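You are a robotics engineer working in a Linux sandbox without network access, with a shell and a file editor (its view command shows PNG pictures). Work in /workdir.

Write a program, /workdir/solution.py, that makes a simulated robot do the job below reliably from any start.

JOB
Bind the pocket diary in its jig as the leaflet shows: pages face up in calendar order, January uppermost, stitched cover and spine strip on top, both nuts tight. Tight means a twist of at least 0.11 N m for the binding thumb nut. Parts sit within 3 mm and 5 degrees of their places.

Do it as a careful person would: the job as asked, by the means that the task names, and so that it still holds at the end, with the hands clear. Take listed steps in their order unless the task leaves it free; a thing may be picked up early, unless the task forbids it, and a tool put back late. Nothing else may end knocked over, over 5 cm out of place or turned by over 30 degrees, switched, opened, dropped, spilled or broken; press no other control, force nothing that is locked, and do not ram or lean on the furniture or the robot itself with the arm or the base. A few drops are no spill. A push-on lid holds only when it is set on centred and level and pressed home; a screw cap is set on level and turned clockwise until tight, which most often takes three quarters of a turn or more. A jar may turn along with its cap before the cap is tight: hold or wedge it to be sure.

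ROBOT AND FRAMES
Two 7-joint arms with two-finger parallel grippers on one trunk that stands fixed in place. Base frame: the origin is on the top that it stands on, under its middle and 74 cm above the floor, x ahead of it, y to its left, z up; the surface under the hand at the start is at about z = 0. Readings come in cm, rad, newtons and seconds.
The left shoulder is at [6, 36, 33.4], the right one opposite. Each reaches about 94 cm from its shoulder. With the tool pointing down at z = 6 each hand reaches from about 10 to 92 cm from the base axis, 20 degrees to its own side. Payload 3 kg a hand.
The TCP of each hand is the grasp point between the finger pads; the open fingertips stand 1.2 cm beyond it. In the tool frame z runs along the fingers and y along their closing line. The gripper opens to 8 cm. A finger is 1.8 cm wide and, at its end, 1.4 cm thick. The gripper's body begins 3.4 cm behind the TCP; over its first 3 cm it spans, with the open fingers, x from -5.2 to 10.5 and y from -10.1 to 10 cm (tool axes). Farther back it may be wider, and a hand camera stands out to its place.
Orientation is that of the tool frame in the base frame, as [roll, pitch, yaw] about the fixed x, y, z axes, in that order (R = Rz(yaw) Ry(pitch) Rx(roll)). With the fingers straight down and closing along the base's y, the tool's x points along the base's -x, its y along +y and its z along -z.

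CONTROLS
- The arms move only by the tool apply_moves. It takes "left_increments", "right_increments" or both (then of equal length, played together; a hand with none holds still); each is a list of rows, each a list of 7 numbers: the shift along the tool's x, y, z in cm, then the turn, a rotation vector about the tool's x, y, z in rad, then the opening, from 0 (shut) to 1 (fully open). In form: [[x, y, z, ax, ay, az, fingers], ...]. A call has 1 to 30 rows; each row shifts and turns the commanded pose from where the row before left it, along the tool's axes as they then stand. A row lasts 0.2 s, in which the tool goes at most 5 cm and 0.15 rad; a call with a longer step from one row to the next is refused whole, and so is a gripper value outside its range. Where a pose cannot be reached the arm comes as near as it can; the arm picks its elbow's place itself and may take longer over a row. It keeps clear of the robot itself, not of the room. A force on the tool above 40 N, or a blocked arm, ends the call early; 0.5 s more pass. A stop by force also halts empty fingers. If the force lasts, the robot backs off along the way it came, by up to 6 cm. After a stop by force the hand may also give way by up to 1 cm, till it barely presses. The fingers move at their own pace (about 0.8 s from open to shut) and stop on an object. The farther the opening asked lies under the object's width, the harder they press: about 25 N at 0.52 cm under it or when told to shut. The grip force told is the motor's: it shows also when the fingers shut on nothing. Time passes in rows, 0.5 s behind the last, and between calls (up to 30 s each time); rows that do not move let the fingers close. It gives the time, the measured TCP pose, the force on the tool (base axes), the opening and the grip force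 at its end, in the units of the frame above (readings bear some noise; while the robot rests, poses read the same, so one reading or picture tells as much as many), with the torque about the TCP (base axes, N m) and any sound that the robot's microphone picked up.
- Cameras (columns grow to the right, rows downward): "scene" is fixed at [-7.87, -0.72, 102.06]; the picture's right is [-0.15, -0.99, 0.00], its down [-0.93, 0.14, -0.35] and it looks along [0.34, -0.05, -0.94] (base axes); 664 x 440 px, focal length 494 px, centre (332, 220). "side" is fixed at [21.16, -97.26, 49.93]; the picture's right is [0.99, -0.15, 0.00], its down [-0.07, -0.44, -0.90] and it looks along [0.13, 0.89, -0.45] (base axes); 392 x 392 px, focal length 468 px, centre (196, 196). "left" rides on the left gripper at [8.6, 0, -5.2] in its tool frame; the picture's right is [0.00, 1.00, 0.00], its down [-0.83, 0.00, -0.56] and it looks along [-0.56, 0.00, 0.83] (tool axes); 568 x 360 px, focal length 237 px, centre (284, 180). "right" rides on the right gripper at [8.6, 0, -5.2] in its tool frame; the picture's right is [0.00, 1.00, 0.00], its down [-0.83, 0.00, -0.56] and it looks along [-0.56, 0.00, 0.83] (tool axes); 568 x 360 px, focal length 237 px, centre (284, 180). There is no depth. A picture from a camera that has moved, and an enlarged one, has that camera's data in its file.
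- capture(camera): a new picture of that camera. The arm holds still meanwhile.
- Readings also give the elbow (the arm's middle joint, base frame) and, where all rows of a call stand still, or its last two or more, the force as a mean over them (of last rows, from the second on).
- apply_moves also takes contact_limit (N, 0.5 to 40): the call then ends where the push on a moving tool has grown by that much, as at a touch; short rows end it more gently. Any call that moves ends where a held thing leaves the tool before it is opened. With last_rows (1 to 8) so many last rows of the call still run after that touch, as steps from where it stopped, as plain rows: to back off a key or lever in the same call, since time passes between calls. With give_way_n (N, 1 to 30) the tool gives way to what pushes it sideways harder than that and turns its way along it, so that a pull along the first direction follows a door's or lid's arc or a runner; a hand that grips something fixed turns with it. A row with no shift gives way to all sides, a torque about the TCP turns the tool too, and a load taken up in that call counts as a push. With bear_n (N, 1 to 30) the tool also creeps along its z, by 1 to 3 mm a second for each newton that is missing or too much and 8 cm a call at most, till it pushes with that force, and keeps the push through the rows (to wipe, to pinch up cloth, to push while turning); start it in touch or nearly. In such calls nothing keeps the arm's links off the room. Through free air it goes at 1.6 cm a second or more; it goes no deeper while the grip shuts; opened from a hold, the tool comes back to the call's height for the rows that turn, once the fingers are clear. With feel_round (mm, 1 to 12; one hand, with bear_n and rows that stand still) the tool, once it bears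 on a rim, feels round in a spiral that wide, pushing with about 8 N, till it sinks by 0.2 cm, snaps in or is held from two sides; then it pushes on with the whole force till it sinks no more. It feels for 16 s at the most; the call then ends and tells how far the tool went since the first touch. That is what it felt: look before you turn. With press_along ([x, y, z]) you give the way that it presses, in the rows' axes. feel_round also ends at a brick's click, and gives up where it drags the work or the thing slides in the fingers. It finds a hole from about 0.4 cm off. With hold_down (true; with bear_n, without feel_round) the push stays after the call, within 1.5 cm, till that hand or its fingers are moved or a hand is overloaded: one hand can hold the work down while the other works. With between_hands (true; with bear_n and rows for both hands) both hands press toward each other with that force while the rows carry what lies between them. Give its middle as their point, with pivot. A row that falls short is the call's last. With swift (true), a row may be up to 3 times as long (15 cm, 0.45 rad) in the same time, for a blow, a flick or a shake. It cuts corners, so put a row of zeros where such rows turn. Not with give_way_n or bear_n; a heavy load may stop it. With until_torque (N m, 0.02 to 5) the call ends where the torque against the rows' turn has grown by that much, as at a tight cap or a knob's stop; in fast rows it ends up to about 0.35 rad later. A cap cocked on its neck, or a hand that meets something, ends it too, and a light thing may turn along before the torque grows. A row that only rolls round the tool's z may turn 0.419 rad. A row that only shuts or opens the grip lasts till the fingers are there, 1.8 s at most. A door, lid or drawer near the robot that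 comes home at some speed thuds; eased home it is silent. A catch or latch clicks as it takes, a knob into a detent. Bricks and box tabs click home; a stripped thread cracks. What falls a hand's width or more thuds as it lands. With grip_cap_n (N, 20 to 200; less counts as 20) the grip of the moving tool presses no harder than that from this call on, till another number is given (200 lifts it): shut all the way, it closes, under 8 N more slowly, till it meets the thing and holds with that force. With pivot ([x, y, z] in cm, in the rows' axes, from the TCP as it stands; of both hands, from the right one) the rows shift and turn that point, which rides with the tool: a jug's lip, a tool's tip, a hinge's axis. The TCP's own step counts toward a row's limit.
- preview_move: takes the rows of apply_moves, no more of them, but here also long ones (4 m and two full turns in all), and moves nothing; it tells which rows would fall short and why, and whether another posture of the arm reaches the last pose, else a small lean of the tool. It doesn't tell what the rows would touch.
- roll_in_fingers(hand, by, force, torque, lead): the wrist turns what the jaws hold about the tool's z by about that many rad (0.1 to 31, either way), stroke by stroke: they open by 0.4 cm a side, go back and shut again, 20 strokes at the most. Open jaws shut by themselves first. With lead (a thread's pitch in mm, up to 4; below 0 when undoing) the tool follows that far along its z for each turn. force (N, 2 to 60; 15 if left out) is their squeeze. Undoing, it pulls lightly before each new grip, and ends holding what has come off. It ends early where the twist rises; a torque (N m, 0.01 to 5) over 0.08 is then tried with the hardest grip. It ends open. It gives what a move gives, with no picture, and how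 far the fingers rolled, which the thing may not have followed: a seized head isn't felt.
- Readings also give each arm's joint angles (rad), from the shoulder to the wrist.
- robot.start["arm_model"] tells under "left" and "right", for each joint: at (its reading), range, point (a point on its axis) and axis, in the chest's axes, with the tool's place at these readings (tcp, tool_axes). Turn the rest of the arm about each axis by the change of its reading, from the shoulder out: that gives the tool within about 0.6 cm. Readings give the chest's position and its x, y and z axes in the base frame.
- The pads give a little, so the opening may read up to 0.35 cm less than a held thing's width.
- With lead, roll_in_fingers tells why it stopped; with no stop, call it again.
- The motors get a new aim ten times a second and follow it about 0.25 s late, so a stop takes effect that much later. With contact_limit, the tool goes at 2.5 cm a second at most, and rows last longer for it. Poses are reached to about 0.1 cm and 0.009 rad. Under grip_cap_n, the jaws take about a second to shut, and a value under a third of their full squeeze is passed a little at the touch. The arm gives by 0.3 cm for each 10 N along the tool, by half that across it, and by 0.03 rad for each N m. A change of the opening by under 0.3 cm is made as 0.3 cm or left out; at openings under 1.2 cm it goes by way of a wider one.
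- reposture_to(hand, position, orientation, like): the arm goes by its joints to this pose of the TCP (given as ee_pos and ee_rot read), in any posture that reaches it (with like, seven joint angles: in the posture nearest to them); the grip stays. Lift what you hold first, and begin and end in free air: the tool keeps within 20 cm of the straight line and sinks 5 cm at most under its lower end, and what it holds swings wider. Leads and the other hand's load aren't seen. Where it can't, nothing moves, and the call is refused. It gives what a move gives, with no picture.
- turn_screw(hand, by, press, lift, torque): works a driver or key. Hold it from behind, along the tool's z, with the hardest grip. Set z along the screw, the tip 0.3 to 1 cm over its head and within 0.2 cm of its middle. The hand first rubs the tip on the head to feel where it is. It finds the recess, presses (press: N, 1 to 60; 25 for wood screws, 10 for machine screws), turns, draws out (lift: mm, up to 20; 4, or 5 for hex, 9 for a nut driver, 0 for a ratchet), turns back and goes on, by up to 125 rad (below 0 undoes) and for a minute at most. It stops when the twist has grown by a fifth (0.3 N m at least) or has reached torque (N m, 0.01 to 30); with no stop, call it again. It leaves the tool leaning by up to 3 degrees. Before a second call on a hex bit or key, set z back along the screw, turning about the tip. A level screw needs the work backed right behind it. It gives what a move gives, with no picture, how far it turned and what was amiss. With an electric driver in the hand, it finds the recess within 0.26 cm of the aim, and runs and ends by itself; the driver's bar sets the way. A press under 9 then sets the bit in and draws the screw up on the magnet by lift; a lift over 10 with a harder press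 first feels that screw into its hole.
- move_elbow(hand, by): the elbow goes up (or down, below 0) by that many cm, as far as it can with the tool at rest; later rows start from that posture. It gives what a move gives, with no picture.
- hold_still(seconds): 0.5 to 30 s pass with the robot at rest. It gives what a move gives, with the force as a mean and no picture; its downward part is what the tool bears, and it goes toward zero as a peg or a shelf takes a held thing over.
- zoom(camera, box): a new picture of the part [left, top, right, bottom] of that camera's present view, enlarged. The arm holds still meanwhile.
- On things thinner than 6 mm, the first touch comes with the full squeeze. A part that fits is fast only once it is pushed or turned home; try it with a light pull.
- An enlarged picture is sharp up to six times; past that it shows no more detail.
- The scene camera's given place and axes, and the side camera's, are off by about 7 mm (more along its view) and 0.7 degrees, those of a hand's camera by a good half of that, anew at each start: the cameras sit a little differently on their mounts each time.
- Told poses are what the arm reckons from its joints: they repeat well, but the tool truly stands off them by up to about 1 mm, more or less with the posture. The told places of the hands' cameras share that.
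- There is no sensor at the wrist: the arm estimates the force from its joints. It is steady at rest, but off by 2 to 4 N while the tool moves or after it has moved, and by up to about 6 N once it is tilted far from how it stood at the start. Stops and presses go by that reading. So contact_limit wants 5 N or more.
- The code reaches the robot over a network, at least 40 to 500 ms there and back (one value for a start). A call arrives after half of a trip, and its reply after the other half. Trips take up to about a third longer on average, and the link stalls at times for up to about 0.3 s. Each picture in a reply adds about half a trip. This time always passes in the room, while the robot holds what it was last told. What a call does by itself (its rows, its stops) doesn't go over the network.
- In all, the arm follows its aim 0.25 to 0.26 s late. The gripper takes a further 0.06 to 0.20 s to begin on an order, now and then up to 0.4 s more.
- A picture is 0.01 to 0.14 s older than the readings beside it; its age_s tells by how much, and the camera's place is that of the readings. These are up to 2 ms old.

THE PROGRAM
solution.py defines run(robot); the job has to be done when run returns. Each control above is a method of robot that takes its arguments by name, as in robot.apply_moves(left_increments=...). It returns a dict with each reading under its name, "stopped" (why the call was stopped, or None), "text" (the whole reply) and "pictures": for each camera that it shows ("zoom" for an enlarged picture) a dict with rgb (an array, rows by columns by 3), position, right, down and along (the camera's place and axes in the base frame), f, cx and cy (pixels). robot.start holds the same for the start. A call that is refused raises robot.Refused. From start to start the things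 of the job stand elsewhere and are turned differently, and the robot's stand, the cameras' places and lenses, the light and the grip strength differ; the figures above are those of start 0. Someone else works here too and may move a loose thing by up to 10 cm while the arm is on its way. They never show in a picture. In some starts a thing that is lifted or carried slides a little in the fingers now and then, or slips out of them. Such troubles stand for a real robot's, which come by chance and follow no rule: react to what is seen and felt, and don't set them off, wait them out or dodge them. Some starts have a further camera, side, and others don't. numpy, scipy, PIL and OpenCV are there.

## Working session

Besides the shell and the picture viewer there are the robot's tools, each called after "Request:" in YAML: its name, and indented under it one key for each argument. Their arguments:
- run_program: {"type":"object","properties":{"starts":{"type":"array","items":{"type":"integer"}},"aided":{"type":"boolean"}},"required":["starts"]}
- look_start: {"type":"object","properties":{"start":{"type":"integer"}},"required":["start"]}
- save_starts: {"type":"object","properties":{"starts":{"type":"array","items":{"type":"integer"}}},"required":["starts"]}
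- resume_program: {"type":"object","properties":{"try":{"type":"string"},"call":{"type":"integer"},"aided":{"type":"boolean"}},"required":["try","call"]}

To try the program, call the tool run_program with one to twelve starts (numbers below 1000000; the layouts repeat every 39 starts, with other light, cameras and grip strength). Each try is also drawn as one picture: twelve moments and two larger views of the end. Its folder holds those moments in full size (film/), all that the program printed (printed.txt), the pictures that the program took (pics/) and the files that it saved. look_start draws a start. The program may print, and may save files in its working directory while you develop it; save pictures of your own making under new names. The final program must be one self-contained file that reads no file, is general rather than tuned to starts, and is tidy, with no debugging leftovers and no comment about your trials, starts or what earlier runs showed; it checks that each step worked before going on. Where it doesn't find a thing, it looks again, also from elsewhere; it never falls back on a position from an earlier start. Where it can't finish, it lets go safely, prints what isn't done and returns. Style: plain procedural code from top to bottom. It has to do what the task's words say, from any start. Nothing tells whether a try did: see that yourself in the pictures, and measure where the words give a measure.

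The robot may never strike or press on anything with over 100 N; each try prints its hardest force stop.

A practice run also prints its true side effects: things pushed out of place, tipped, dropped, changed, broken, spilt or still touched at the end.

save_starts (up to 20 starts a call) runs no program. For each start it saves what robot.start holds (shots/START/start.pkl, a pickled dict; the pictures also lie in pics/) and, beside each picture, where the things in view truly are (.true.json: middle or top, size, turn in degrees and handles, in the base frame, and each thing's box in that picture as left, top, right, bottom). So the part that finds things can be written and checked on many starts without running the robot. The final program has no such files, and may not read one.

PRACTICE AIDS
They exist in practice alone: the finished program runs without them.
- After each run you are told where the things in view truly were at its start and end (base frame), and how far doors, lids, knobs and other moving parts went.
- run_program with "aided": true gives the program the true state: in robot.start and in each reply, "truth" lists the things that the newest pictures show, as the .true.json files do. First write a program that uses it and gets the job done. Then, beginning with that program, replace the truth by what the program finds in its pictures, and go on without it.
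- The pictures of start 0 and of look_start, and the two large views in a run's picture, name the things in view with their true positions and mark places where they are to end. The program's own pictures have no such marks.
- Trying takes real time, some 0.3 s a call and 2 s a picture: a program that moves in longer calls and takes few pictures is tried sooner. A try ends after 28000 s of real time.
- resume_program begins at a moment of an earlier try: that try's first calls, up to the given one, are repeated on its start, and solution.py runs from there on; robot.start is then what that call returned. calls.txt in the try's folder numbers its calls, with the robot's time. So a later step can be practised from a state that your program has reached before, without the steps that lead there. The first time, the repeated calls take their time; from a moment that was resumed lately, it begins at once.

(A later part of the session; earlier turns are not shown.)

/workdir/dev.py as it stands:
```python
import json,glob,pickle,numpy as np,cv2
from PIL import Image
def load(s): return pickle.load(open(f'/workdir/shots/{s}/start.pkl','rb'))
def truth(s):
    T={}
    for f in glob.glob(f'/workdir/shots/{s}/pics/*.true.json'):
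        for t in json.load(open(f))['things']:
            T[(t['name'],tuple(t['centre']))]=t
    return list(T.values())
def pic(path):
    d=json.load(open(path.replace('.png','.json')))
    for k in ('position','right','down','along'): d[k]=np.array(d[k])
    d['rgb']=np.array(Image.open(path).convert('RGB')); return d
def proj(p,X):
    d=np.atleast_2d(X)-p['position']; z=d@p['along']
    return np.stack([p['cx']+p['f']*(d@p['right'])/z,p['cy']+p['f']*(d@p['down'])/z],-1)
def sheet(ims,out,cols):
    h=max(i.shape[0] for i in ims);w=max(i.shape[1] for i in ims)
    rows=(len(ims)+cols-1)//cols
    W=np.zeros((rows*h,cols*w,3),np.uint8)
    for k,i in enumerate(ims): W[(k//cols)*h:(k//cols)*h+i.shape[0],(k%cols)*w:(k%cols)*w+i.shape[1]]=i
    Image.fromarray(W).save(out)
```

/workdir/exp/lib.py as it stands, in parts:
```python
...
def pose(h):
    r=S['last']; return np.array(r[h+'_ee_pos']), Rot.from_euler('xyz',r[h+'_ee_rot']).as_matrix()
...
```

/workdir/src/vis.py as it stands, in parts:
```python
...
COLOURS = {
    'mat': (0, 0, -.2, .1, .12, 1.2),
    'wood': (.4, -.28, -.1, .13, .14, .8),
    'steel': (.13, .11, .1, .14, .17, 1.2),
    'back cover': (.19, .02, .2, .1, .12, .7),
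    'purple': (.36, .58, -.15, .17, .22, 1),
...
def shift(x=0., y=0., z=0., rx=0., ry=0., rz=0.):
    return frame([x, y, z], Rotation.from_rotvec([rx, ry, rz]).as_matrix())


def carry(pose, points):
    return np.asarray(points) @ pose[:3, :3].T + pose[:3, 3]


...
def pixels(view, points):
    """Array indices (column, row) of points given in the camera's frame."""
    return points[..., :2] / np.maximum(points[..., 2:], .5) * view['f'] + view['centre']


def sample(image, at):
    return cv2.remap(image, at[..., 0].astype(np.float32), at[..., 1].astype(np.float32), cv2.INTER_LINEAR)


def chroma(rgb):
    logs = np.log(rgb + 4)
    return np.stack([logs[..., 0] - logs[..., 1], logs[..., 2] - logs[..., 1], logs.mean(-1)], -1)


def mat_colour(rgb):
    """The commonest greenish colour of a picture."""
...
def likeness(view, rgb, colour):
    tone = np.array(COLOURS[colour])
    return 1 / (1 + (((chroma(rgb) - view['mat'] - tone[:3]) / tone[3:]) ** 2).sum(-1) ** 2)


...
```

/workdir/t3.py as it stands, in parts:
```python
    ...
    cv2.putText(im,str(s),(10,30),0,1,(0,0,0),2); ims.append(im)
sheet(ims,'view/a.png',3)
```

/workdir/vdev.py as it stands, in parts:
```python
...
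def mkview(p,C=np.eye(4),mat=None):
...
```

View /workdir/start0/pics/000_scene.png

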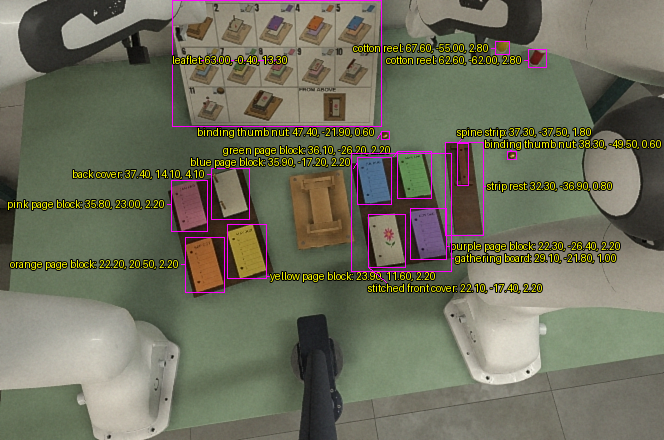

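```bash
cd /workdir; cat > t4.py <<'E'
from dev import *
ims=[]
for s in range(39):
    im=np.full((330,560,3),235,np.uint8); k=4
    def P(x,y): return (int(250-y*k),int(300-x*k))
    for b in(36,-36): cv2.circle(im,P(6,b),int(6.5*k),(90,90,90),-1)
    cv2.circle(im,P(0,0),5*k,(40,40,40),-1)
    for t in sorted(truth(s),key=lambda t:-t['size'][0]*t['size'][1]):
        a=np.radians(t['yaw']); R=np.array([[np.cos(a),-np.sin(a)],[np.sin(a),np.cos(a)]])
        c=np.array([[-1,-1],[1,-1],[1,1],[-1,1]])*t['size'][:2]/2@R.T+t['centre'][:2]
        cv2.polylines(im,[np.array([P(*v) for v in c])],True,(220,0,0) if 'nut' in t['name'] else (0,0,200) if 'jig' in t['name'] else(0,0,0),2 if 'nut' in t['name'] else 1)
    cv2.putText(im,str(s),(10,30),0,1,(0,0,0),2); ims.append(im)
sheet(ims[:20],'view/a.png',4); sheet(ims[20:],'view/b.png',4)
for t in truth(0): print({k:t[k] for k in t if k!='box'})
E
python3 t4.py; python3 -c "
import pickle
s=pickle.load(open('shots/0/start.pkl','rb')); print(s.keys()); print(s['text']); print(s['arm_model']['left'])"
```

```text
{'name': 'back cover', 'centre': [37.4, 14.1, 4.1], 'size': [5.8, 10.8, 4.2], 'yaw': -80.0, 'tilt': 0, 'foot_top_z': [2.0, 6.2]}
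{'name': 'purple page block', 'centre': [22.3, -26.4, 2.2], 'size': [5.5, 10.4, 0.4], 'yaw': -89.0, 'tilt': 0, 'foot_top_z': [2.0, 2.4]}
{'name': 'orange page block', 'centre': [22.2, 20.5, 2.2], 'size': [5.5, 10.4, 0.4], 'yaw': -80.0, 'tilt': 0, 'foot_top_z': [2.0, 2.4]}
{'name': 'blue page block', 'centre': [35.9, -17.2, 2.2], 'size': [5.5, 10.4, 0.4], 'yaw': -89.0, 'tilt': 0, 'foot_top_z': [2.0, 2.4]}
{'name': 'yellow page block', 'centre': [23.9, 11.6, 2.2], 'size': [5.5, 10.4, 0.4], 'yaw': -80.0, 'tilt': 0, 'foot_top_z': [2.0, 2.4]}
{'name': 'green page block', 'centre': [36.1, -26.2, 2.2], 'size': [5.5, 10.4, 0.4], 'yaw': -89.0, 'tilt': 0, 'foot_top_z': [2.0, 2.4]}
{'name': 'pink page block', 'centre': [35.8, 23.0, 2.2], 'size': [5.5, 10.4, 0.4], 'yaw': -80.0, 'tilt': 0, 'foot_top_z': [2.0, 2.4]}
{'name': 'stitched front cover', 'centre': [22.1, -17.4, 2.2], 'size': [5.8, 10.8, 0.3], 'yaw': -89.0, 'tilt': 0, 'foot_top_z': [2.0, 2.3]}
{'name': 'spine strip', 'centre': [37.3, -37.5, 1.8], 'size': [1.5, 10.0, 0.4], 'yaw': -97.0, 'tilt': 0, 'foot_top_z': [1.6, 2.0]}
{'name': 'binding thumb nut', 'centre': [47.4, -21.9, 0.6], 'size': [1.8, 1.8, 1.2], 'yaw': -172.0, 'tilt': 0, 'foot_top_z': [0.0, 1.3]}
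{'name': 'binding thumb nut', 'centre': [38.3, -49.5, 0.6], 'size': [1.8, 1.8, 1.2], 'yaw': -27.0, 'tilt': 0, 'foot_top_z': [0.0, 1.3]}
{'name': 'strip rest', 'centre': [32.3, -36.9, 0.8], 'size': [6.0, 22.0, 1.6], 'yaw': -97.0, 'tilt': 0, 'foot_top_z': [0.0, 1.6]}
{'name': 'leaflet', 'centre': [63.0, -0.4, 13.3], 'size': [42.0, 19.3, 26.5], 'yaw': -98.0, 'tilt': 0, 'foot_top_z': [0.0, 26.5]}
{'name': 'gathering board', 'centre': [29.1, -21.8, 1.0], 'size': [17.0, 25.0, 2.0], 'yaw': -89.0, 'tilt': 0, 'foot_top_z': [0.0, 2.0]}
{'name': 'cotton reel', 'centre': [67.6, -55.0, 2.8], 'size': [2.8, 2.7, 5.6], 'yaw': -90.0, 'tilt': 0, 'foot_top_z': [0.0, 5.6]}
{'name': 'cotton reel', 'centre': [62.6, -62.0, 2.8], 'size': [2.8, 2.7, 5.6], 'yaw': -90.0, 'tilt': 0, 'foot_top_z': [0.0, 5.6]}
dict_keys(['stopped', 'text', 'clock', 'left_ee_pos', 'left_ee_rot', 'left_force', 'left_wrist_torque', 'left_width', 'left_gripper_force', 'left_joint angles', 'left_elbow', 'right_ee_pos', 'right_ee_rot', 'right_force', 'right_wrist_torque', 'right_width', 'right_gripper_force', 'right_joint angles', 'right_elbow', 'chest position', 'chest axes', 'pictures', 'arm_model'])
clock: 0.0
left_ee_pos: [53.55, 19.98, 33.31]
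left_ee_rot: [-3.142, 0.002, -3.14]
left_force: [0.0, 0.0, 0.0]
left_wrist_torque: [0.0, 0.0, 0.0]
left_width: 8.0
left_gripper_force: 0.1
left_joint angles: [0.222, -0.136, 0.099, 2.224, 0.016, 1.052, 0.316]
left_elbow: [9.61, 34.3, 65.8]
right_ee_pos: [50.28, -33.08, 27.7]
right_ee_rot: [-3.141, 0.0, 3.142]
right_force: [0.0, 0.0, 0.0]
right_wrist_torque: [0.0, 0.0, 0.0]
right_width: 8.0
right_gripper_force: 0.1
right_joint angles: [-0.014, -0.241, 0.079, 2.489, 0.023, 0.894, 0.047]
right_elbow: [6.5, -35.42, 66.1]
chest position: [0.01, 0.0, 33.4]
chest axes: [[1.0, 0.0, 0.0], [0.0, 1.0, 0.0], [0.0, 0.0, 1.0]]
{'at': [0.22201, -0.13614, 0.10018, 2.2232, 0.01484, 1.05313, 0.31573], 'range': [[-2.86234, 2.86234], [-1.72788, 1.72788], [-2.86234, 2.86234], [0.10472, 3.03687], [-2.86234, 2.86234], [-0.57596, 3.12414], [-3.64774, 2.07694]], 'point': [[6.0, 36.0, 0.0], [6.0, 36.0, 0.0], [1.82, 36.94, 31.31], [9.57, 34.35, 32.43], [45.16, 22.68, 20.62], [45.16, 22.68, 20.62], [53.54, 19.96, 9.93]], 'axis': [[0.0, 0.0, -1.0], [0.2202, 0.9755, 0.0], [0.1324, -0.0299, -0.9907], [0.3156, 0.9488, 0.0136], [-0.827, 0.2681, 0.4941], [0.3087, 0.9512, 0.0006], [-0.001, -0.0004, 1.0]], 'slides': [False, False, False, False, False, False, False], 'tcp': [53.55, 19.97, -0.07], 'tool_axes': [[-1.0, -0.0019, -0.001], [-0.0019, 1.0, 0.0004], [0.001, 0.0004, -1.0]]}
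```

View /workdir/view/a.png

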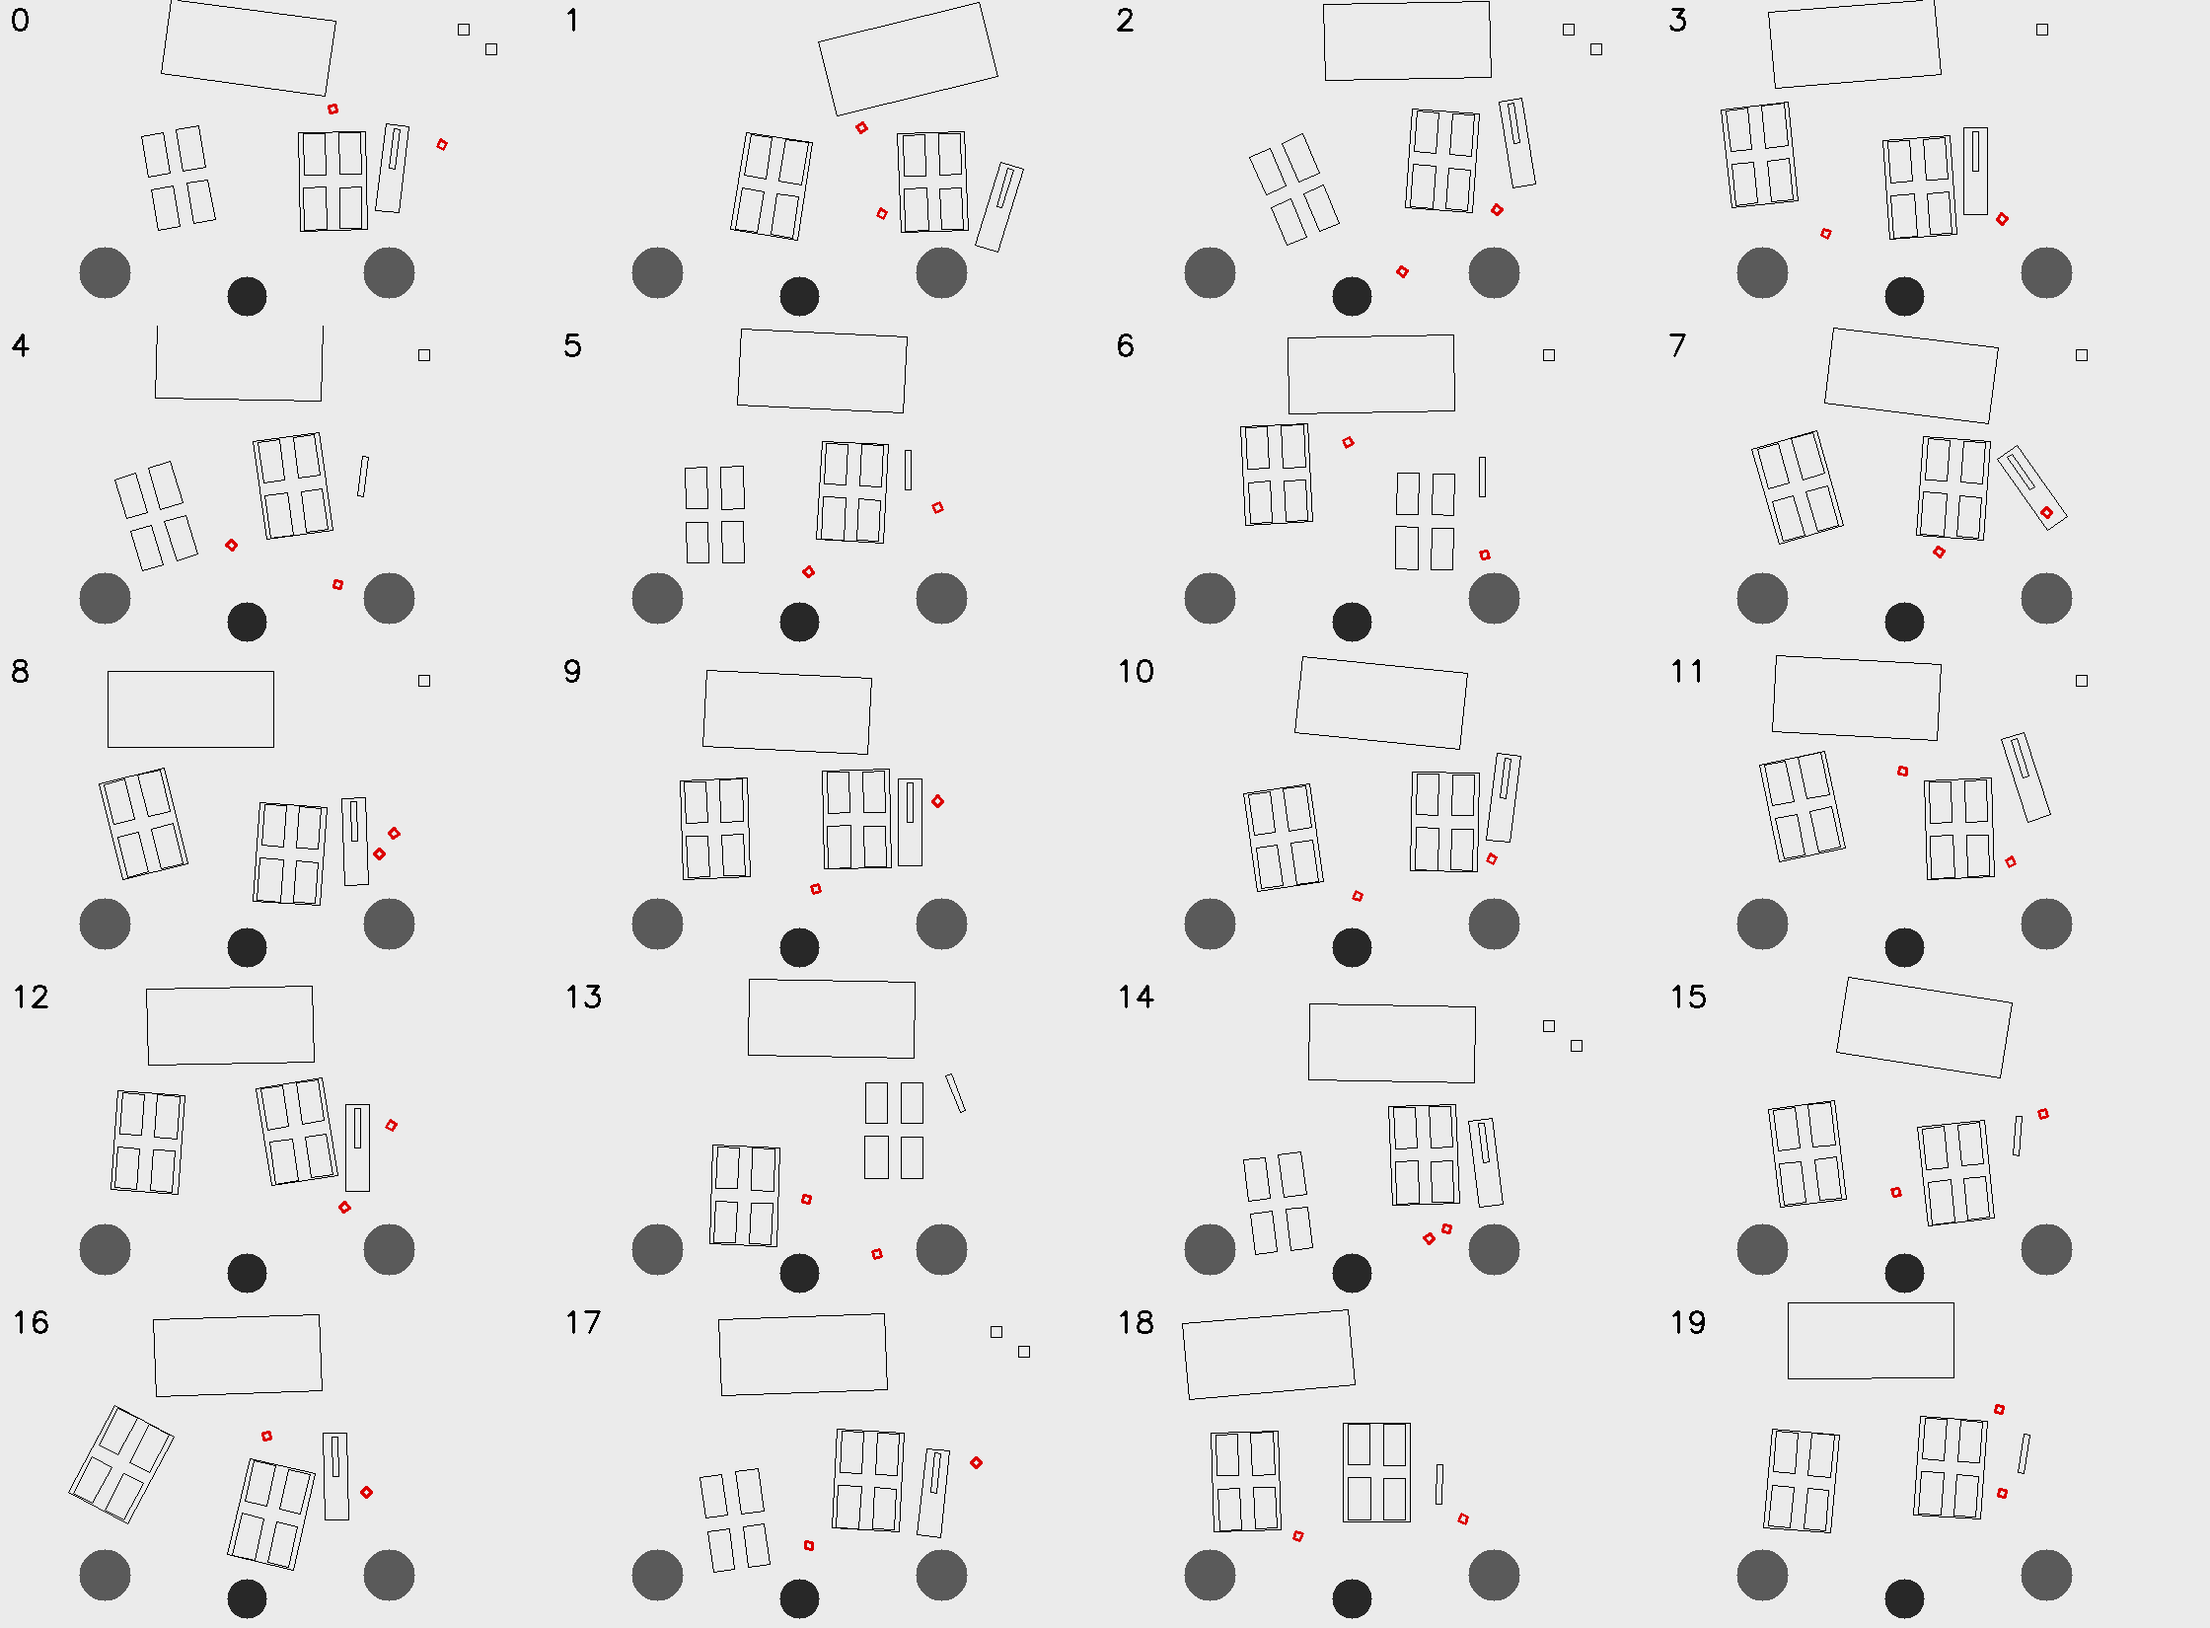

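View /workdir/view/b.png

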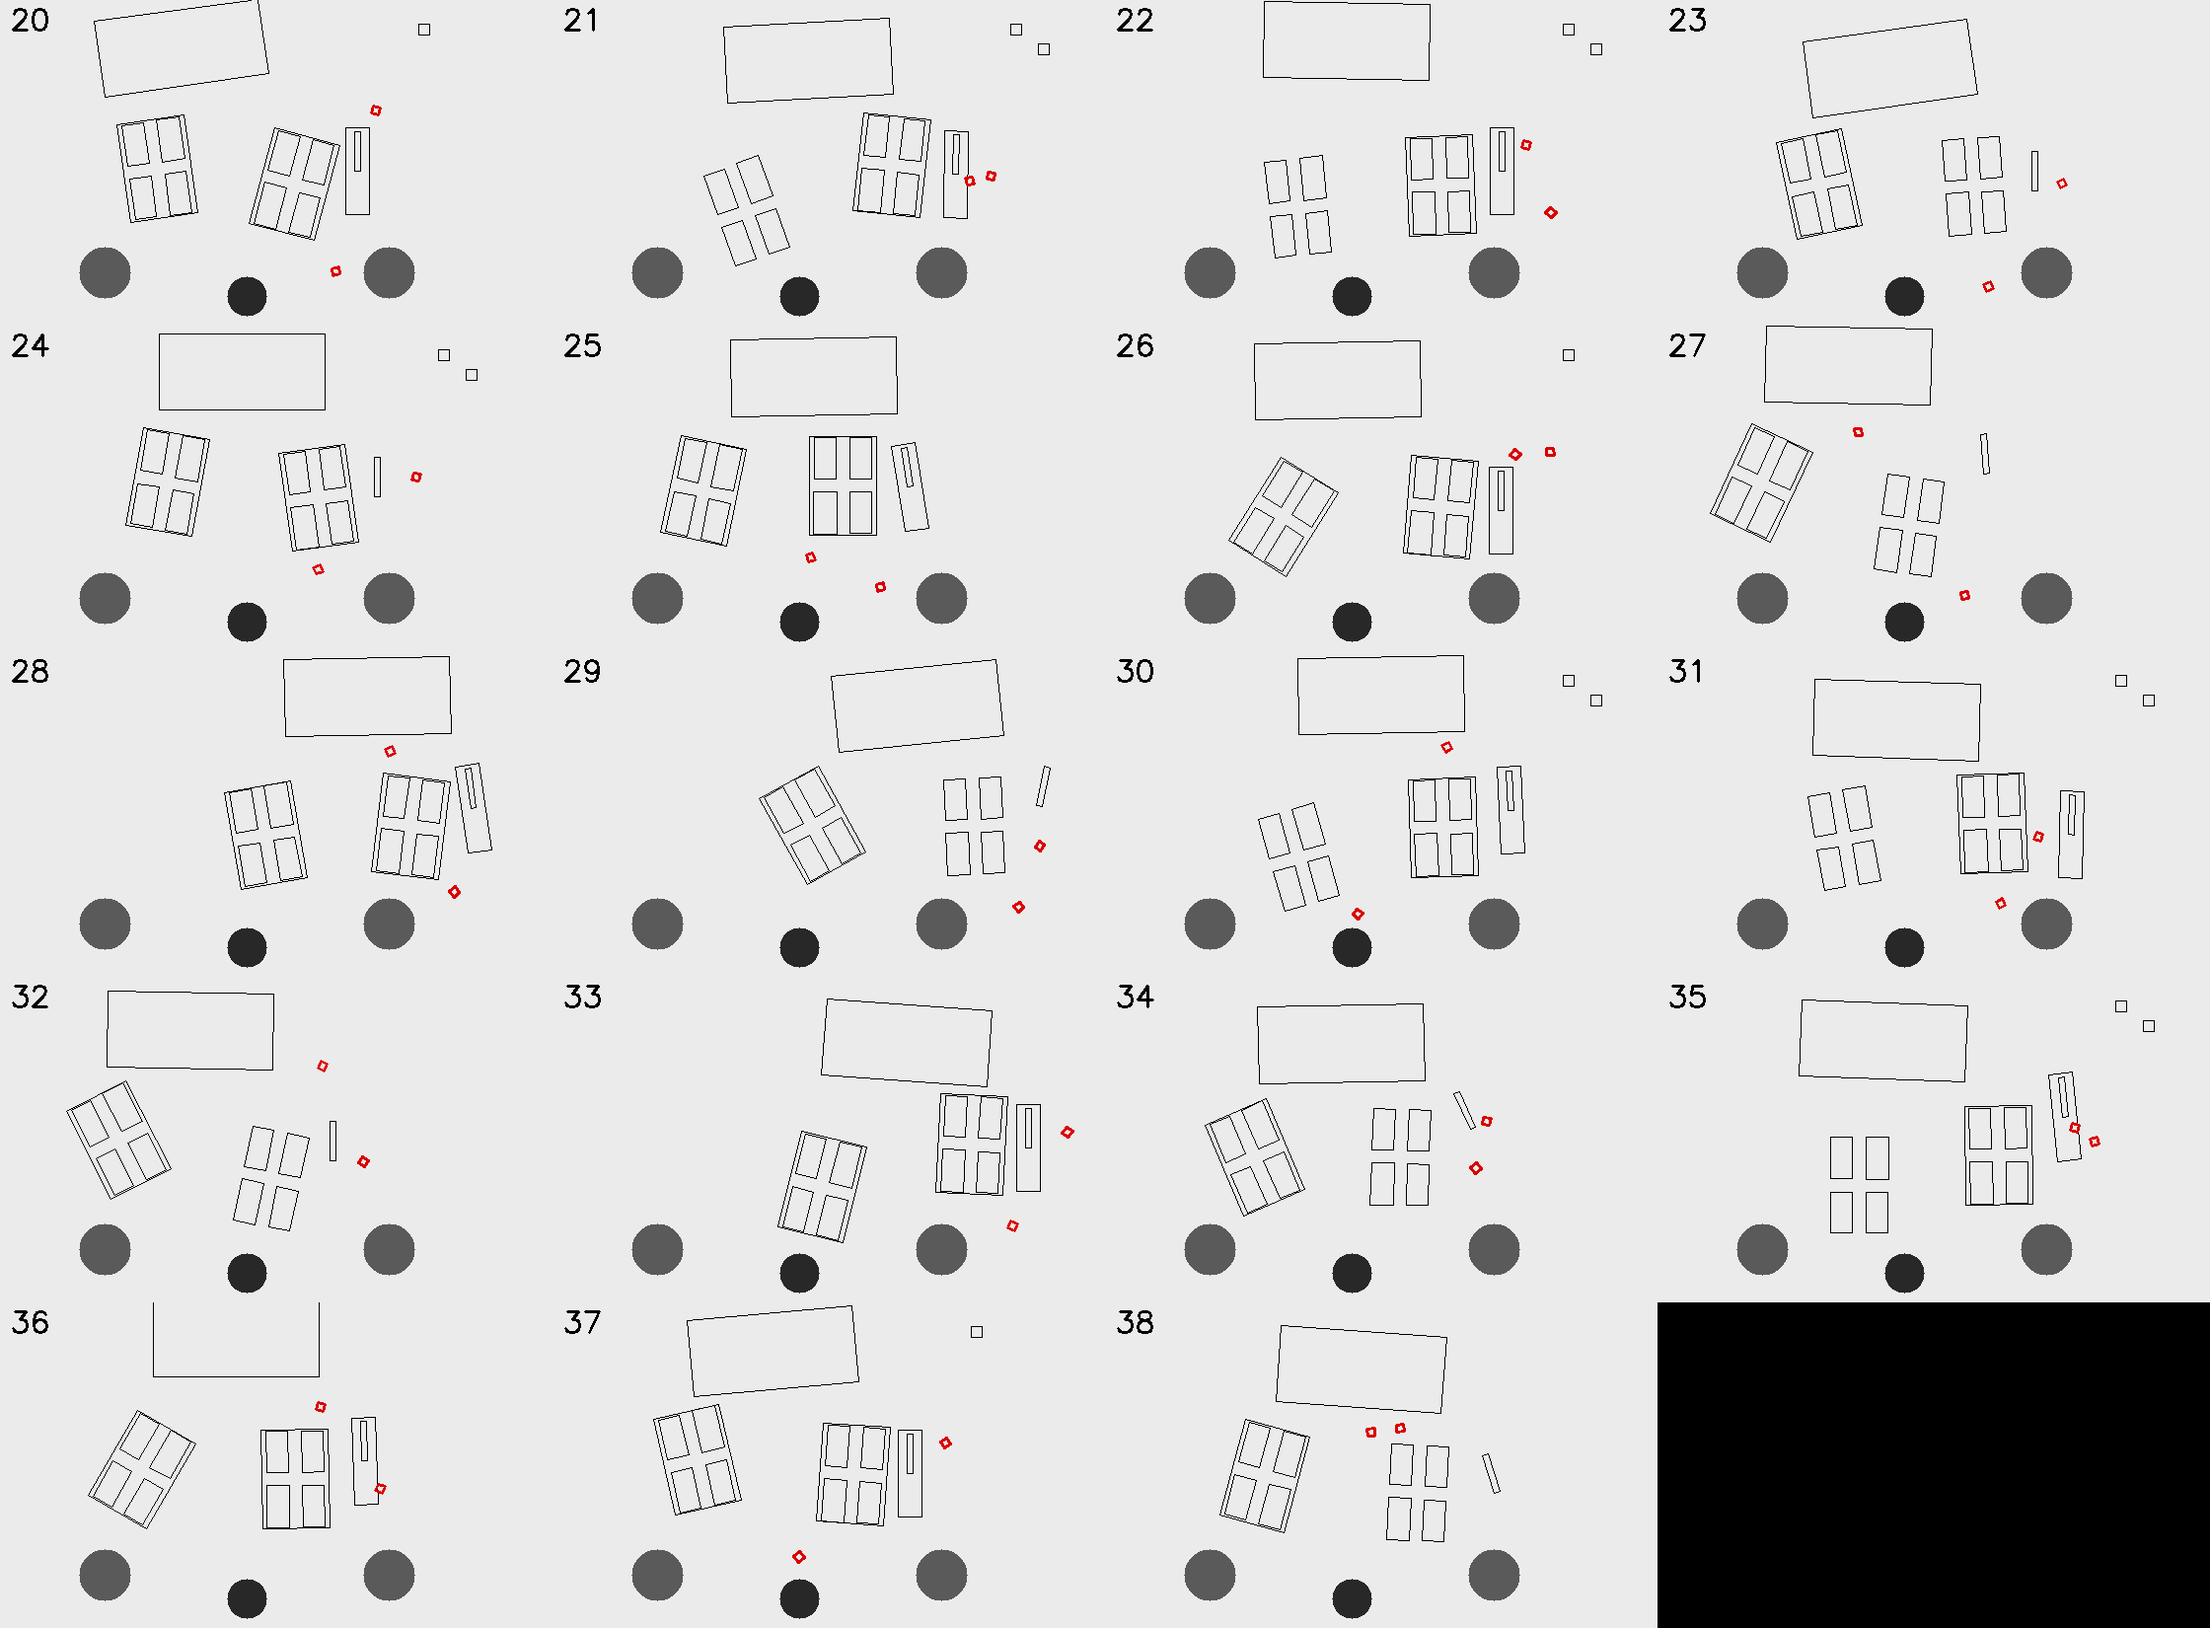

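```bash
cd /workdir; cat > src/spot.py <<'E'


ORDER = ['back cover', 'purple', 'orange', 'blue', 'yellow', 'green', 'pink', 'front cover', 'strip']
SIZES = {**dict.fromkeys(ORDER, (10.4, 5.5, .4)), 'back cover': (10.8, 5.8, .3), 'front cover': (10.8, 5.8, .3),
         'strip': (10, 1.5, .4), 'nut': (1.74, 1.74, 1.25), 'jig': (16.94, 11.94, .88)}
CELL = .25
GRID = np.stack(np.meshgrid(np.arange(-8, 72, CELL), np.arange(-80, 64, CELL), indexing='ij'), -1)


def from_above(view, height):
    """A picture laid onto the grid at this height, and where on the grid it shows anything."""
    at = pixels(view, carry(inv(view['camera']), np.dstack([GRID, np.full(GRID.shape[:2], height)])))
    return sample(view['rgb'], at), sample(view['clear'], at)


def spot(view, name, height, allowed):
    """The best match of a thing's colour and size in the allowed cells, as a score up to 1 and a pose."""
    rgb, seen = from_above(view, height + SIZES[name][2] / 2)
    match = likeness(view, rgb, name) * seen
    if name == 'back cover':
        match -= 5 * seen * (chroma(rgb)[..., 0] - view['mat'][0] > .7)
    half = np.array(SIZES[name][:2]) / 2
    reach = int(norm(half + 1) / CELL)
    offsets = np.dstack(np.mgrid[-reach:reach + 1, -reach:reach + 1]) * CELL
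    best = (0, np.eye(4))
    for yaw in np.radians([0] if name == 'nut' else range(-90, 90, 6)):
        outside = norm(offsets, axis=2) - half[0] if name == 'nut' else (abs(offsets @ shift(rz=yaw)[:2, :2]) - half).max(2)
        inner, ring = outside < -.1, (outside > .4) & (outside < 1)
        scores = cv2.filter2D(match, -1, inner / inner.sum()) - 2 * cv2.filter2D(match.clip(0), -1, ring / ring.sum())
        cell = np.unravel_index((scores * allowed).argmax(), scores.shape)
        if scores[cell] > best[0]:
            best = (scores[cell], shift(*GRID[cell], height, rz=yaw))
    return best
E
cat > t5.py <<'E'
from vdev import *
import time
exec(open('src/spot.py').read())
COLOURS['jig']=COLOURS['wood']
L=json.load(open('layouts.json'))
for s in range(0,39):
    st=load(s); v=mkview(st['pictures']['scene']); l=L[str(s)]; t0=time.time()
    out=[]
    allowed=GRID[...,0]<56
    sc,p=spot(v,'jig',0,allowed); out.append(f"jig {sc:.2f}/{norm(p[:2,3]-l['jig'][0]):.0f}")
    for n in ORDER:
        T=[t for t in l['things'] if n in t[0]]
        sc,p=spot(v,n,1.6 if n=='strip' else 2,allowed)
        d=norm(p[:2,3]-T[0][1][:2]) if T else -1
        out.append(f"{n[:2]} {sc:.2f}"+(f"!{d:.0f}" if d>3 or d<0 else ''))
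    T=[t[1][:2] for t in l['things'] if 'nut' in t[0]]
    for k in range(3):
        sc,p=spot(v,'nut',0,allowed); d=min(norm(p[:2,3]-t) for t in T)
        out.append(f"n {sc:.2f}"+(f"!({p[0,3]:.0f},{p[1,3]:.0f})" if d>3 else '')); allowed=allowed&(norm(GRID-p[:2,3],axis=2)>1.6)
    print(s,*out,len(T))
print(time.time()-t0)
E
python3 t5.py
```

```text
0 jig 0.91/0 ba 0.86 pu 0.93 or 0.78 bl 0.97 ye 0.89 gr 0.94 pi 0.95 fr 0.86!36 st 0.59 n 0.70 n 0.66 n 0.10!(55,-13) 2
1 jig 0.90/0 ba 0.83 pu 0.95 or 0.92 bl 0.96 ye 0.91 gr 0.93 pi 0.94 fr 0.83 st 0.41 n 0.76 n 0.70 n 0.23!(55,-17) 2
2 jig 0.15/0 ba 0.07!31 pu 0.42 or 0.19 bl 0.43 ye 0.30 gr 0.20!4 pi 0.27 fr 0.09 st 0.14 n 0.56 n 0.50 n 0.13!(56,-6) 2
3 jig 0.90/0 ba 0.82 pu 0.95 or 0.82 bl 0.97 ye 0.89 gr 0.95 pi 0.93 fr 0.84!41 st 0.57 n 0.84 n 0.80 n 0.10!(49,37) 2
4 jig 0.14/0 ba 0.05 pu 0.41 or 0.14 bl 0.39 ye 0.35 gr 0.19!52 pi 0.22 fr 0.08 st 0.14 n 0.55 n 0.39 n 0.09!(14,26) 2
5 jig 0.90/0 ba 0.83 pu 0.95 or 0.89 bl 0.95 ye 0.91 gr 0.94 pi 0.96 fr 0.82!27 st 0.63 n 0.77 n 0.74 n 0.07!(38,20) 2
6 jig 0.18/0 ba 0.09!51 pu 0.44 or 0.19 bl 0.42 ye 0.32 gr 0.22 pi 0.27 fr 0.08 st 0.10 n 0.51 n 0.49 n 0.19!(54,2) 2
7 jig 0.90/0 ba 0.84 pu 0.96 or 0.86 bl 0.96 ye 0.91 gr 0.94 pi 0.95 fr 0.84 st 0.61 n 0.85 n 0.58 n 0.09!(46,28) 2
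8 jig 0.85/0 ba 0.75 pu 0.95 or 0.82 bl 0.94 ye 0.82 gr 0.92 pi 0.90 fr 0.79!37 st 0.13 n 0.55 n 0.54 n 0.34!(56,28) 2
9 jig 0.87/0 ba 0.82 pu 0.95 or 0.78 bl 0.96 ye 0.85 gr 0.93 pi 0.93 fr 0.82 st 0.61 n 0.76 n 0.70 n 0.17!(56,5) 2
10 jig 0.87/0 ba 0.84 pu 0.95 or 0.88 bl 0.96 ye 0.90 gr 0.94 pi 0.95 fr 0.84!36 st 0.61 n 0.77 n 0.75 n 0.13!(54,-18) 2
11 jig 0.90/0 ba 0.85 pu 0.97 or 0.83 bl 0.97 ye 0.90 gr 0.95 pi 0.97 fr 0.84!39 st 0.67 n 0.82 n 0.72 n 0.12!(49,26) 2
12 jig 0.87/0 ba 0.81 pu 0.95 or 0.81 bl 0.93 ye 0.84 gr 0.91 pi 0.92 fr 0.81!30 st 0.63 n 0.78 n 0.72 n 0.19!(56,10) 2
13 jig 0.85/0 ba 0.82 pu 0.96 or 0.86 bl 0.97 ye 0.89 gr 0.95 pi 0.95 fr 0.83!29 st 0.66 n 0.74 n 0.73 n 0.11!(31,13) 2
14 jig 0.86/0 ba 0.87 pu 0.96 or 0.88 bl 0.97 ye 0.90 gr 0.96 pi 0.96 fr 0.87!30 st 0.67 n 0.80 n 0.76 n 0.18!(31,20) 2
15 jig 0.88/0 ba 0.84 pu 0.96 or 0.83 bl 0.96 ye 0.88 gr 0.93 pi 0.95 fr 0.84!36 st 0.61 n 0.77 n 0.70 n 0.09!(36,24) 2
16 jig 0.90/0 ba 0.89 pu 0.96 or 0.84 bl 0.97 ye 0.90 gr 0.96 pi 0.94 fr 0.89!34 st 0.70 n 0.75 n 0.73 n 0.25!(44,26) 2
17 jig 0.86/0 ba 0.83 pu 0.94 or 0.89 bl 0.94 ye 0.89 gr 0.93 pi 0.94 fr 0.83!24 st 0.65 n 0.75 n 0.74 n 0.15!(54,5) 2
18 jig 0.84/0 ba 0.83 pu 0.94 or 0.85 bl 0.95 ye 0.87 gr 0.93 pi 0.94 fr 0.83!28 st 0.46 n 0.74 n 0.67 n 0.19!(54,28) 2
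19 jig 0.14/0 ba 0.06 pu 0.43 or 0.17 bl 0.42 ye 0.34 gr 0.15!10 pi 0.29 fr 0.10 st 0.13 n 0.55 n 0.36 n 0.10!(21,-3) 2
20 jig 0.86/0 ba 0.78 pu 0.95 or 0.84 bl 0.93 ye 0.85 gr 0.90 pi 0.93 fr 0.78!30 st 0.61 n 0.82 n 0.73 n 0.15!(55,22) 2
21 jig 0.89/0 ba 0.82 pu 0.96 or 0.88 bl 0.96 ye 0.89 gr 0.93 pi 0.95 fr 0.83 st 0.58 n 0.75 n 0.37 n 0.17!(34,15) 2
22 jig 0.89/0 ba 0.85 pu 0.93 or 0.84 bl 0.95 ye 0.85 gr 0.92 pi 0.95 fr 0.85!29 st 0.58 n 0.69 n 0.64 n 0.06!(38,-15) 2
23 jig 0.85/0 ba 0.87 pu 0.95 or 0.88 bl 0.96 ye 0.90 gr 0.95 pi 0.96 fr 0.87!37 st 0.59 n 0.72 n 0.69 n 0.21!(53,18) 2
24 jig 0.85/0 ba 0.86 pu 0.93 or 0.87 bl 0.95 ye 0.90 gr 0.92 pi 0.94 fr 0.86!34 st 0.33 n 0.72 n 0.66 n 0.08!(56,4) 2
25 jig 0.92/0 ba 0.86 pu 0.97 or 0.90 bl 0.98 ye 0.92 gr 0.94 pi 0.96 fr 0.86!29 st 0.61 n 0.76 n 0.75 n 0.16!(55,4) 2
26 jig 0.90/0 ba 0.87 pu 0.95 or 0.88 bl 0.95 ye 0.91 gr 0.93 pi 0.96 fr 0.87!29 st 0.63 n 0.73 n 0.72 n 0.19!(36,11) 2
27 jig 0.87/0 ba 0.85 pu 0.97 or 0.77 bl 0.97 ye 0.71 gr 0.95 pi 0.94 fr 0.86!34 st 0.41 n 0.76 n 0.72 n 0.26!(46,32) 2
28 jig 0.80/0 ba 0.75 pu 0.96 or 0.87 bl 0.95 ye 0.86 gr 0.92 pi 0.94 fr 0.76!31 st 0.49 n 0.68 n 0.62 n 0.13!(41,-4) 2
29 jig 0.16/0 ba 0.07!56 pu 0.42 or 0.24 bl 0.46 ye 0.38 gr 0.33 pi 0.29 fr 0.07 st 0.07!63 n 0.58 n 0.52 n 0.26!(41,1) 2
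30 jig 0.87/0 ba 0.79 pu 0.95 or 0.85 bl 0.96 ye 0.87 gr 0.94 pi 0.93 fr 0.80!30 st 0.64 n 0.74 n 0.67 n 0.13!(35,14) 2
31 jig 0.14/0 ba 0.06 pu 0.41 or 0.13 bl 0.42 ye 0.27 gr 0.14 pi 0.24 fr 0.09 st 0.17 n 0.57 n 0.40 n 0.15!(53,9) 2
32 jig 0.91/0 ba 0.83 pu 0.96 or 0.79 bl 0.96 ye 0.88 gr 0.94 pi 0.91 fr 0.83!42 st 0.68 n 0.79 n 0.71 n 0.12!(47,37) 2
33 jig 0.89/0 ba 0.82 pu 0.77 or 0.90 bl 0.94 ye 0.90 gr 0.91 pi 0.94 fr 0.82!26 st 0.58 n 0.74 n 0.16!(54,-28) n 0.14!(52,-22) 2
34 jig 0.89/0 ba 0.86 pu 0.96 or 0.88 bl 0.97 ye 0.92 gr 0.95 pi 0.96 fr 0.85!34 st 0.68 n 0.71 n 0.60 n 0.18!(54,3) 2
35 jig 0.90/0 ba 0.80 pu 0.96 or 0.92 bl 0.95 ye 0.91 gr 0.93 pi 0.95 fr 0.80!27 st 0.49 n 0.73 n 0.57 n 0.15!(54,8) 2
36 jig 0.85/0 ba 0.85 pu 0.94 or 0.86 bl 0.96 ye 0.89 gr 0.93 pi 0.95 fr 0.85!31 st 0.64 n 0.85 n 0.50 n 0.12!(42,20) 2
37 jig 0.90/0 ba 0.84 pu 0.96 or 0.90 bl 0.97 ye 0.92 gr 0.94 pi 0.96 fr 0.83!34 st 0.65 n 0.79 n 0.77 n 0.16!(54,12) 2
38 jig 0.91/0 ba 0.86 pu 0.95 or 0.87 bl 0.96 ye 0.90 gr 0.94 pi 0.95 fr 0.86!33 st 0.66 n 0.80 n 0.77 n 0.19!(54,-0) 2
9.69249415397644
```

```bash
cd /workdir; cat > t6.py <<'E'
from vdev import *
ims=[]
for s in (0,2,4,6,8,19,29,31,33):
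    st=load(s); v=mkview(st['pictures']['scene']); ims.append(st['pictures']['scene']['rgb'])
for s in range(39):
    st=load(s); print(s,*[mat_colour(st['pictures'][c]['rgb'].astype(np.float32)).round(2) for c in('scene','left','right')])
sheet(ims,'view/a.png',3)
E
python3 t6.py
```

```text
0 [-0.12 -0.22  4.64] [-0.11 -0.19  4.44] [-0.1  -0.19  4.67]
1 [-0.2  -0.1   4.64] [-0.19 -0.14  4.62] [-0.18 -0.15  4.59]
2 [-0.01 -0.05  4.98] [-0.01 -0.13  4.23] [-0.15 -0.19  4.74]
3 [-0.06 -0.24  4.73] [-0.01 -0.07  4.94] [-0.1  -0.2   4.68]
4 [-0.   -0.02  5.12] [-0.14 -0.15  4.7 ] [-0.1  -0.16  4.91]
5 [-0.18 -0.1   4.7 ] [-0.18 -0.12  4.77] [-0.03 -0.01  4.8 ]
6 [-0.04 -0.01  4.91] [-0.01 -0.05  4.95] [ 0.   -0.03  4.95]
7 [-0.18 -0.16  4.56] [-0.2  -0.15  4.63] [-0.01 -0.07  4.78]
8 [-0.05 -0.22  4.64] [-0.16 -0.17  4.65] [-0.13 -0.18  4.74]
9 [-0.07 -0.18  4.67] [-0.12 -0.15  4.74] [-0.12 -0.15  4.6 ]
10 [-0.17 -0.11  4.87] [-0.19 -0.1   4.86] [-0.15 -0.11  4.82]
11 [-0.14 -0.19  4.7 ] [-0.02 -0.09  4.55] [-0.15 -0.17  4.9 ]
12 [-0.12 -0.18  4.81] [-0.12 -0.18  4.78] [-0.15 -0.18  4.65]
13 [-0.12 -0.2   4.62] [-0.1  -0.21  4.65] [-0.02 -0.06  4.8 ]
14 [-0.12 -0.18  4.64] [-0.01 -0.11  4.66] [-0.13 -0.22  4.51]
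15 [-0.12 -0.2   4.7 ] [-0.1  -0.21  4.7 ] [-0.1  -0.2   4.55]
16 [-0.14 -0.11  4.92] [-0.16 -0.12  4.93] [-0.21 -0.07  4.78]
17 [-0.18 -0.1   4.77] [-0.04 -0.    4.88] [-0.22 -0.09  4.54]
18 [-0.11 -0.13  4.76] [-0.02 -0.01  5.11] [-0.1  -0.13  4.78]
19 [-0.   -0.02  4.95] [-0.18 -0.11  4.43] [-0.12 -0.13  4.52]
20 [-0.18 -0.14  4.61] [-0.16 -0.18  4.5 ] [-0.17 -0.14  4.6 ]
21 [-0.1  -0.17  4.67] [-0.1  -0.17  4.64] [-0.13 -0.14  4.72]
22 [-0.12 -0.21  4.73] [-0.09 -0.23  4.61] [-0.12 -0.2   4.63]
23 [-0.1  -0.16  4.76] [-0.   -0.05  4.72] [-0.08 -0.19  4.77]
24 [-0.17 -0.09  4.85] [-0.06 -0.02  4.95] [-0.03 -0.03  4.93]
25 [-0.11 -0.16  4.59] [-0.12 -0.16  4.69] [-0.16 -0.16  4.54]
26 [-0.13 -0.15  4.59] [-0.12 -0.15  4.75] [-0.09 -0.18  4.7 ]
27 [-0.1  -0.23  4.66] [-0.16 -0.18  4.9 ] [-0.14 -0.21  4.55]
28 [-0.16 -0.23  4.62] [-0.14 -0.2   4.76] [-0.13 -0.23  4.6 ]
29 [-0.01 -0.05  4.85] [-0.02 -0.09  4.64] [-0.16 -0.19  4.72]
30 [-0.12 -0.16  4.73] [-0.02 -0.03  4.68] [-0.14 -0.15  4.66]
31 [-0.02 -0.02  4.99] [-0.11 -0.21  4.57] [-0.09 -0.18  4.9 ]
32 [-0.13 -0.11  4.89] [-0.15 -0.12  4.95] [-0.04 -0.02  5.04]
33 [-0.19 -0.1   4.7 ] [-0.02 -0.01  4.96] [-0.17 -0.13  4.79]
34 [-0.15 -0.13  4.72] [-0.16 -0.12  4.78] [-0.02 -0.04  4.72]
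35 [-0.22 -0.08  4.74] [-0.02 -0.01  4.87] [-0.17 -0.11  4.59]
36 [-0.17 -0.11  4.63] [-0.03 -0.02  4.92] [-0.02 -0.    5.09]
37 [-0.14 -0.15  4.61] [-0.13 -0.15  4.64] [-0.12 -0.15  4.64]
38 [-0.16 -0.19  4.67] [-0.16 -0.18  4.58] [ 0.01 -0.09  4.69]
```

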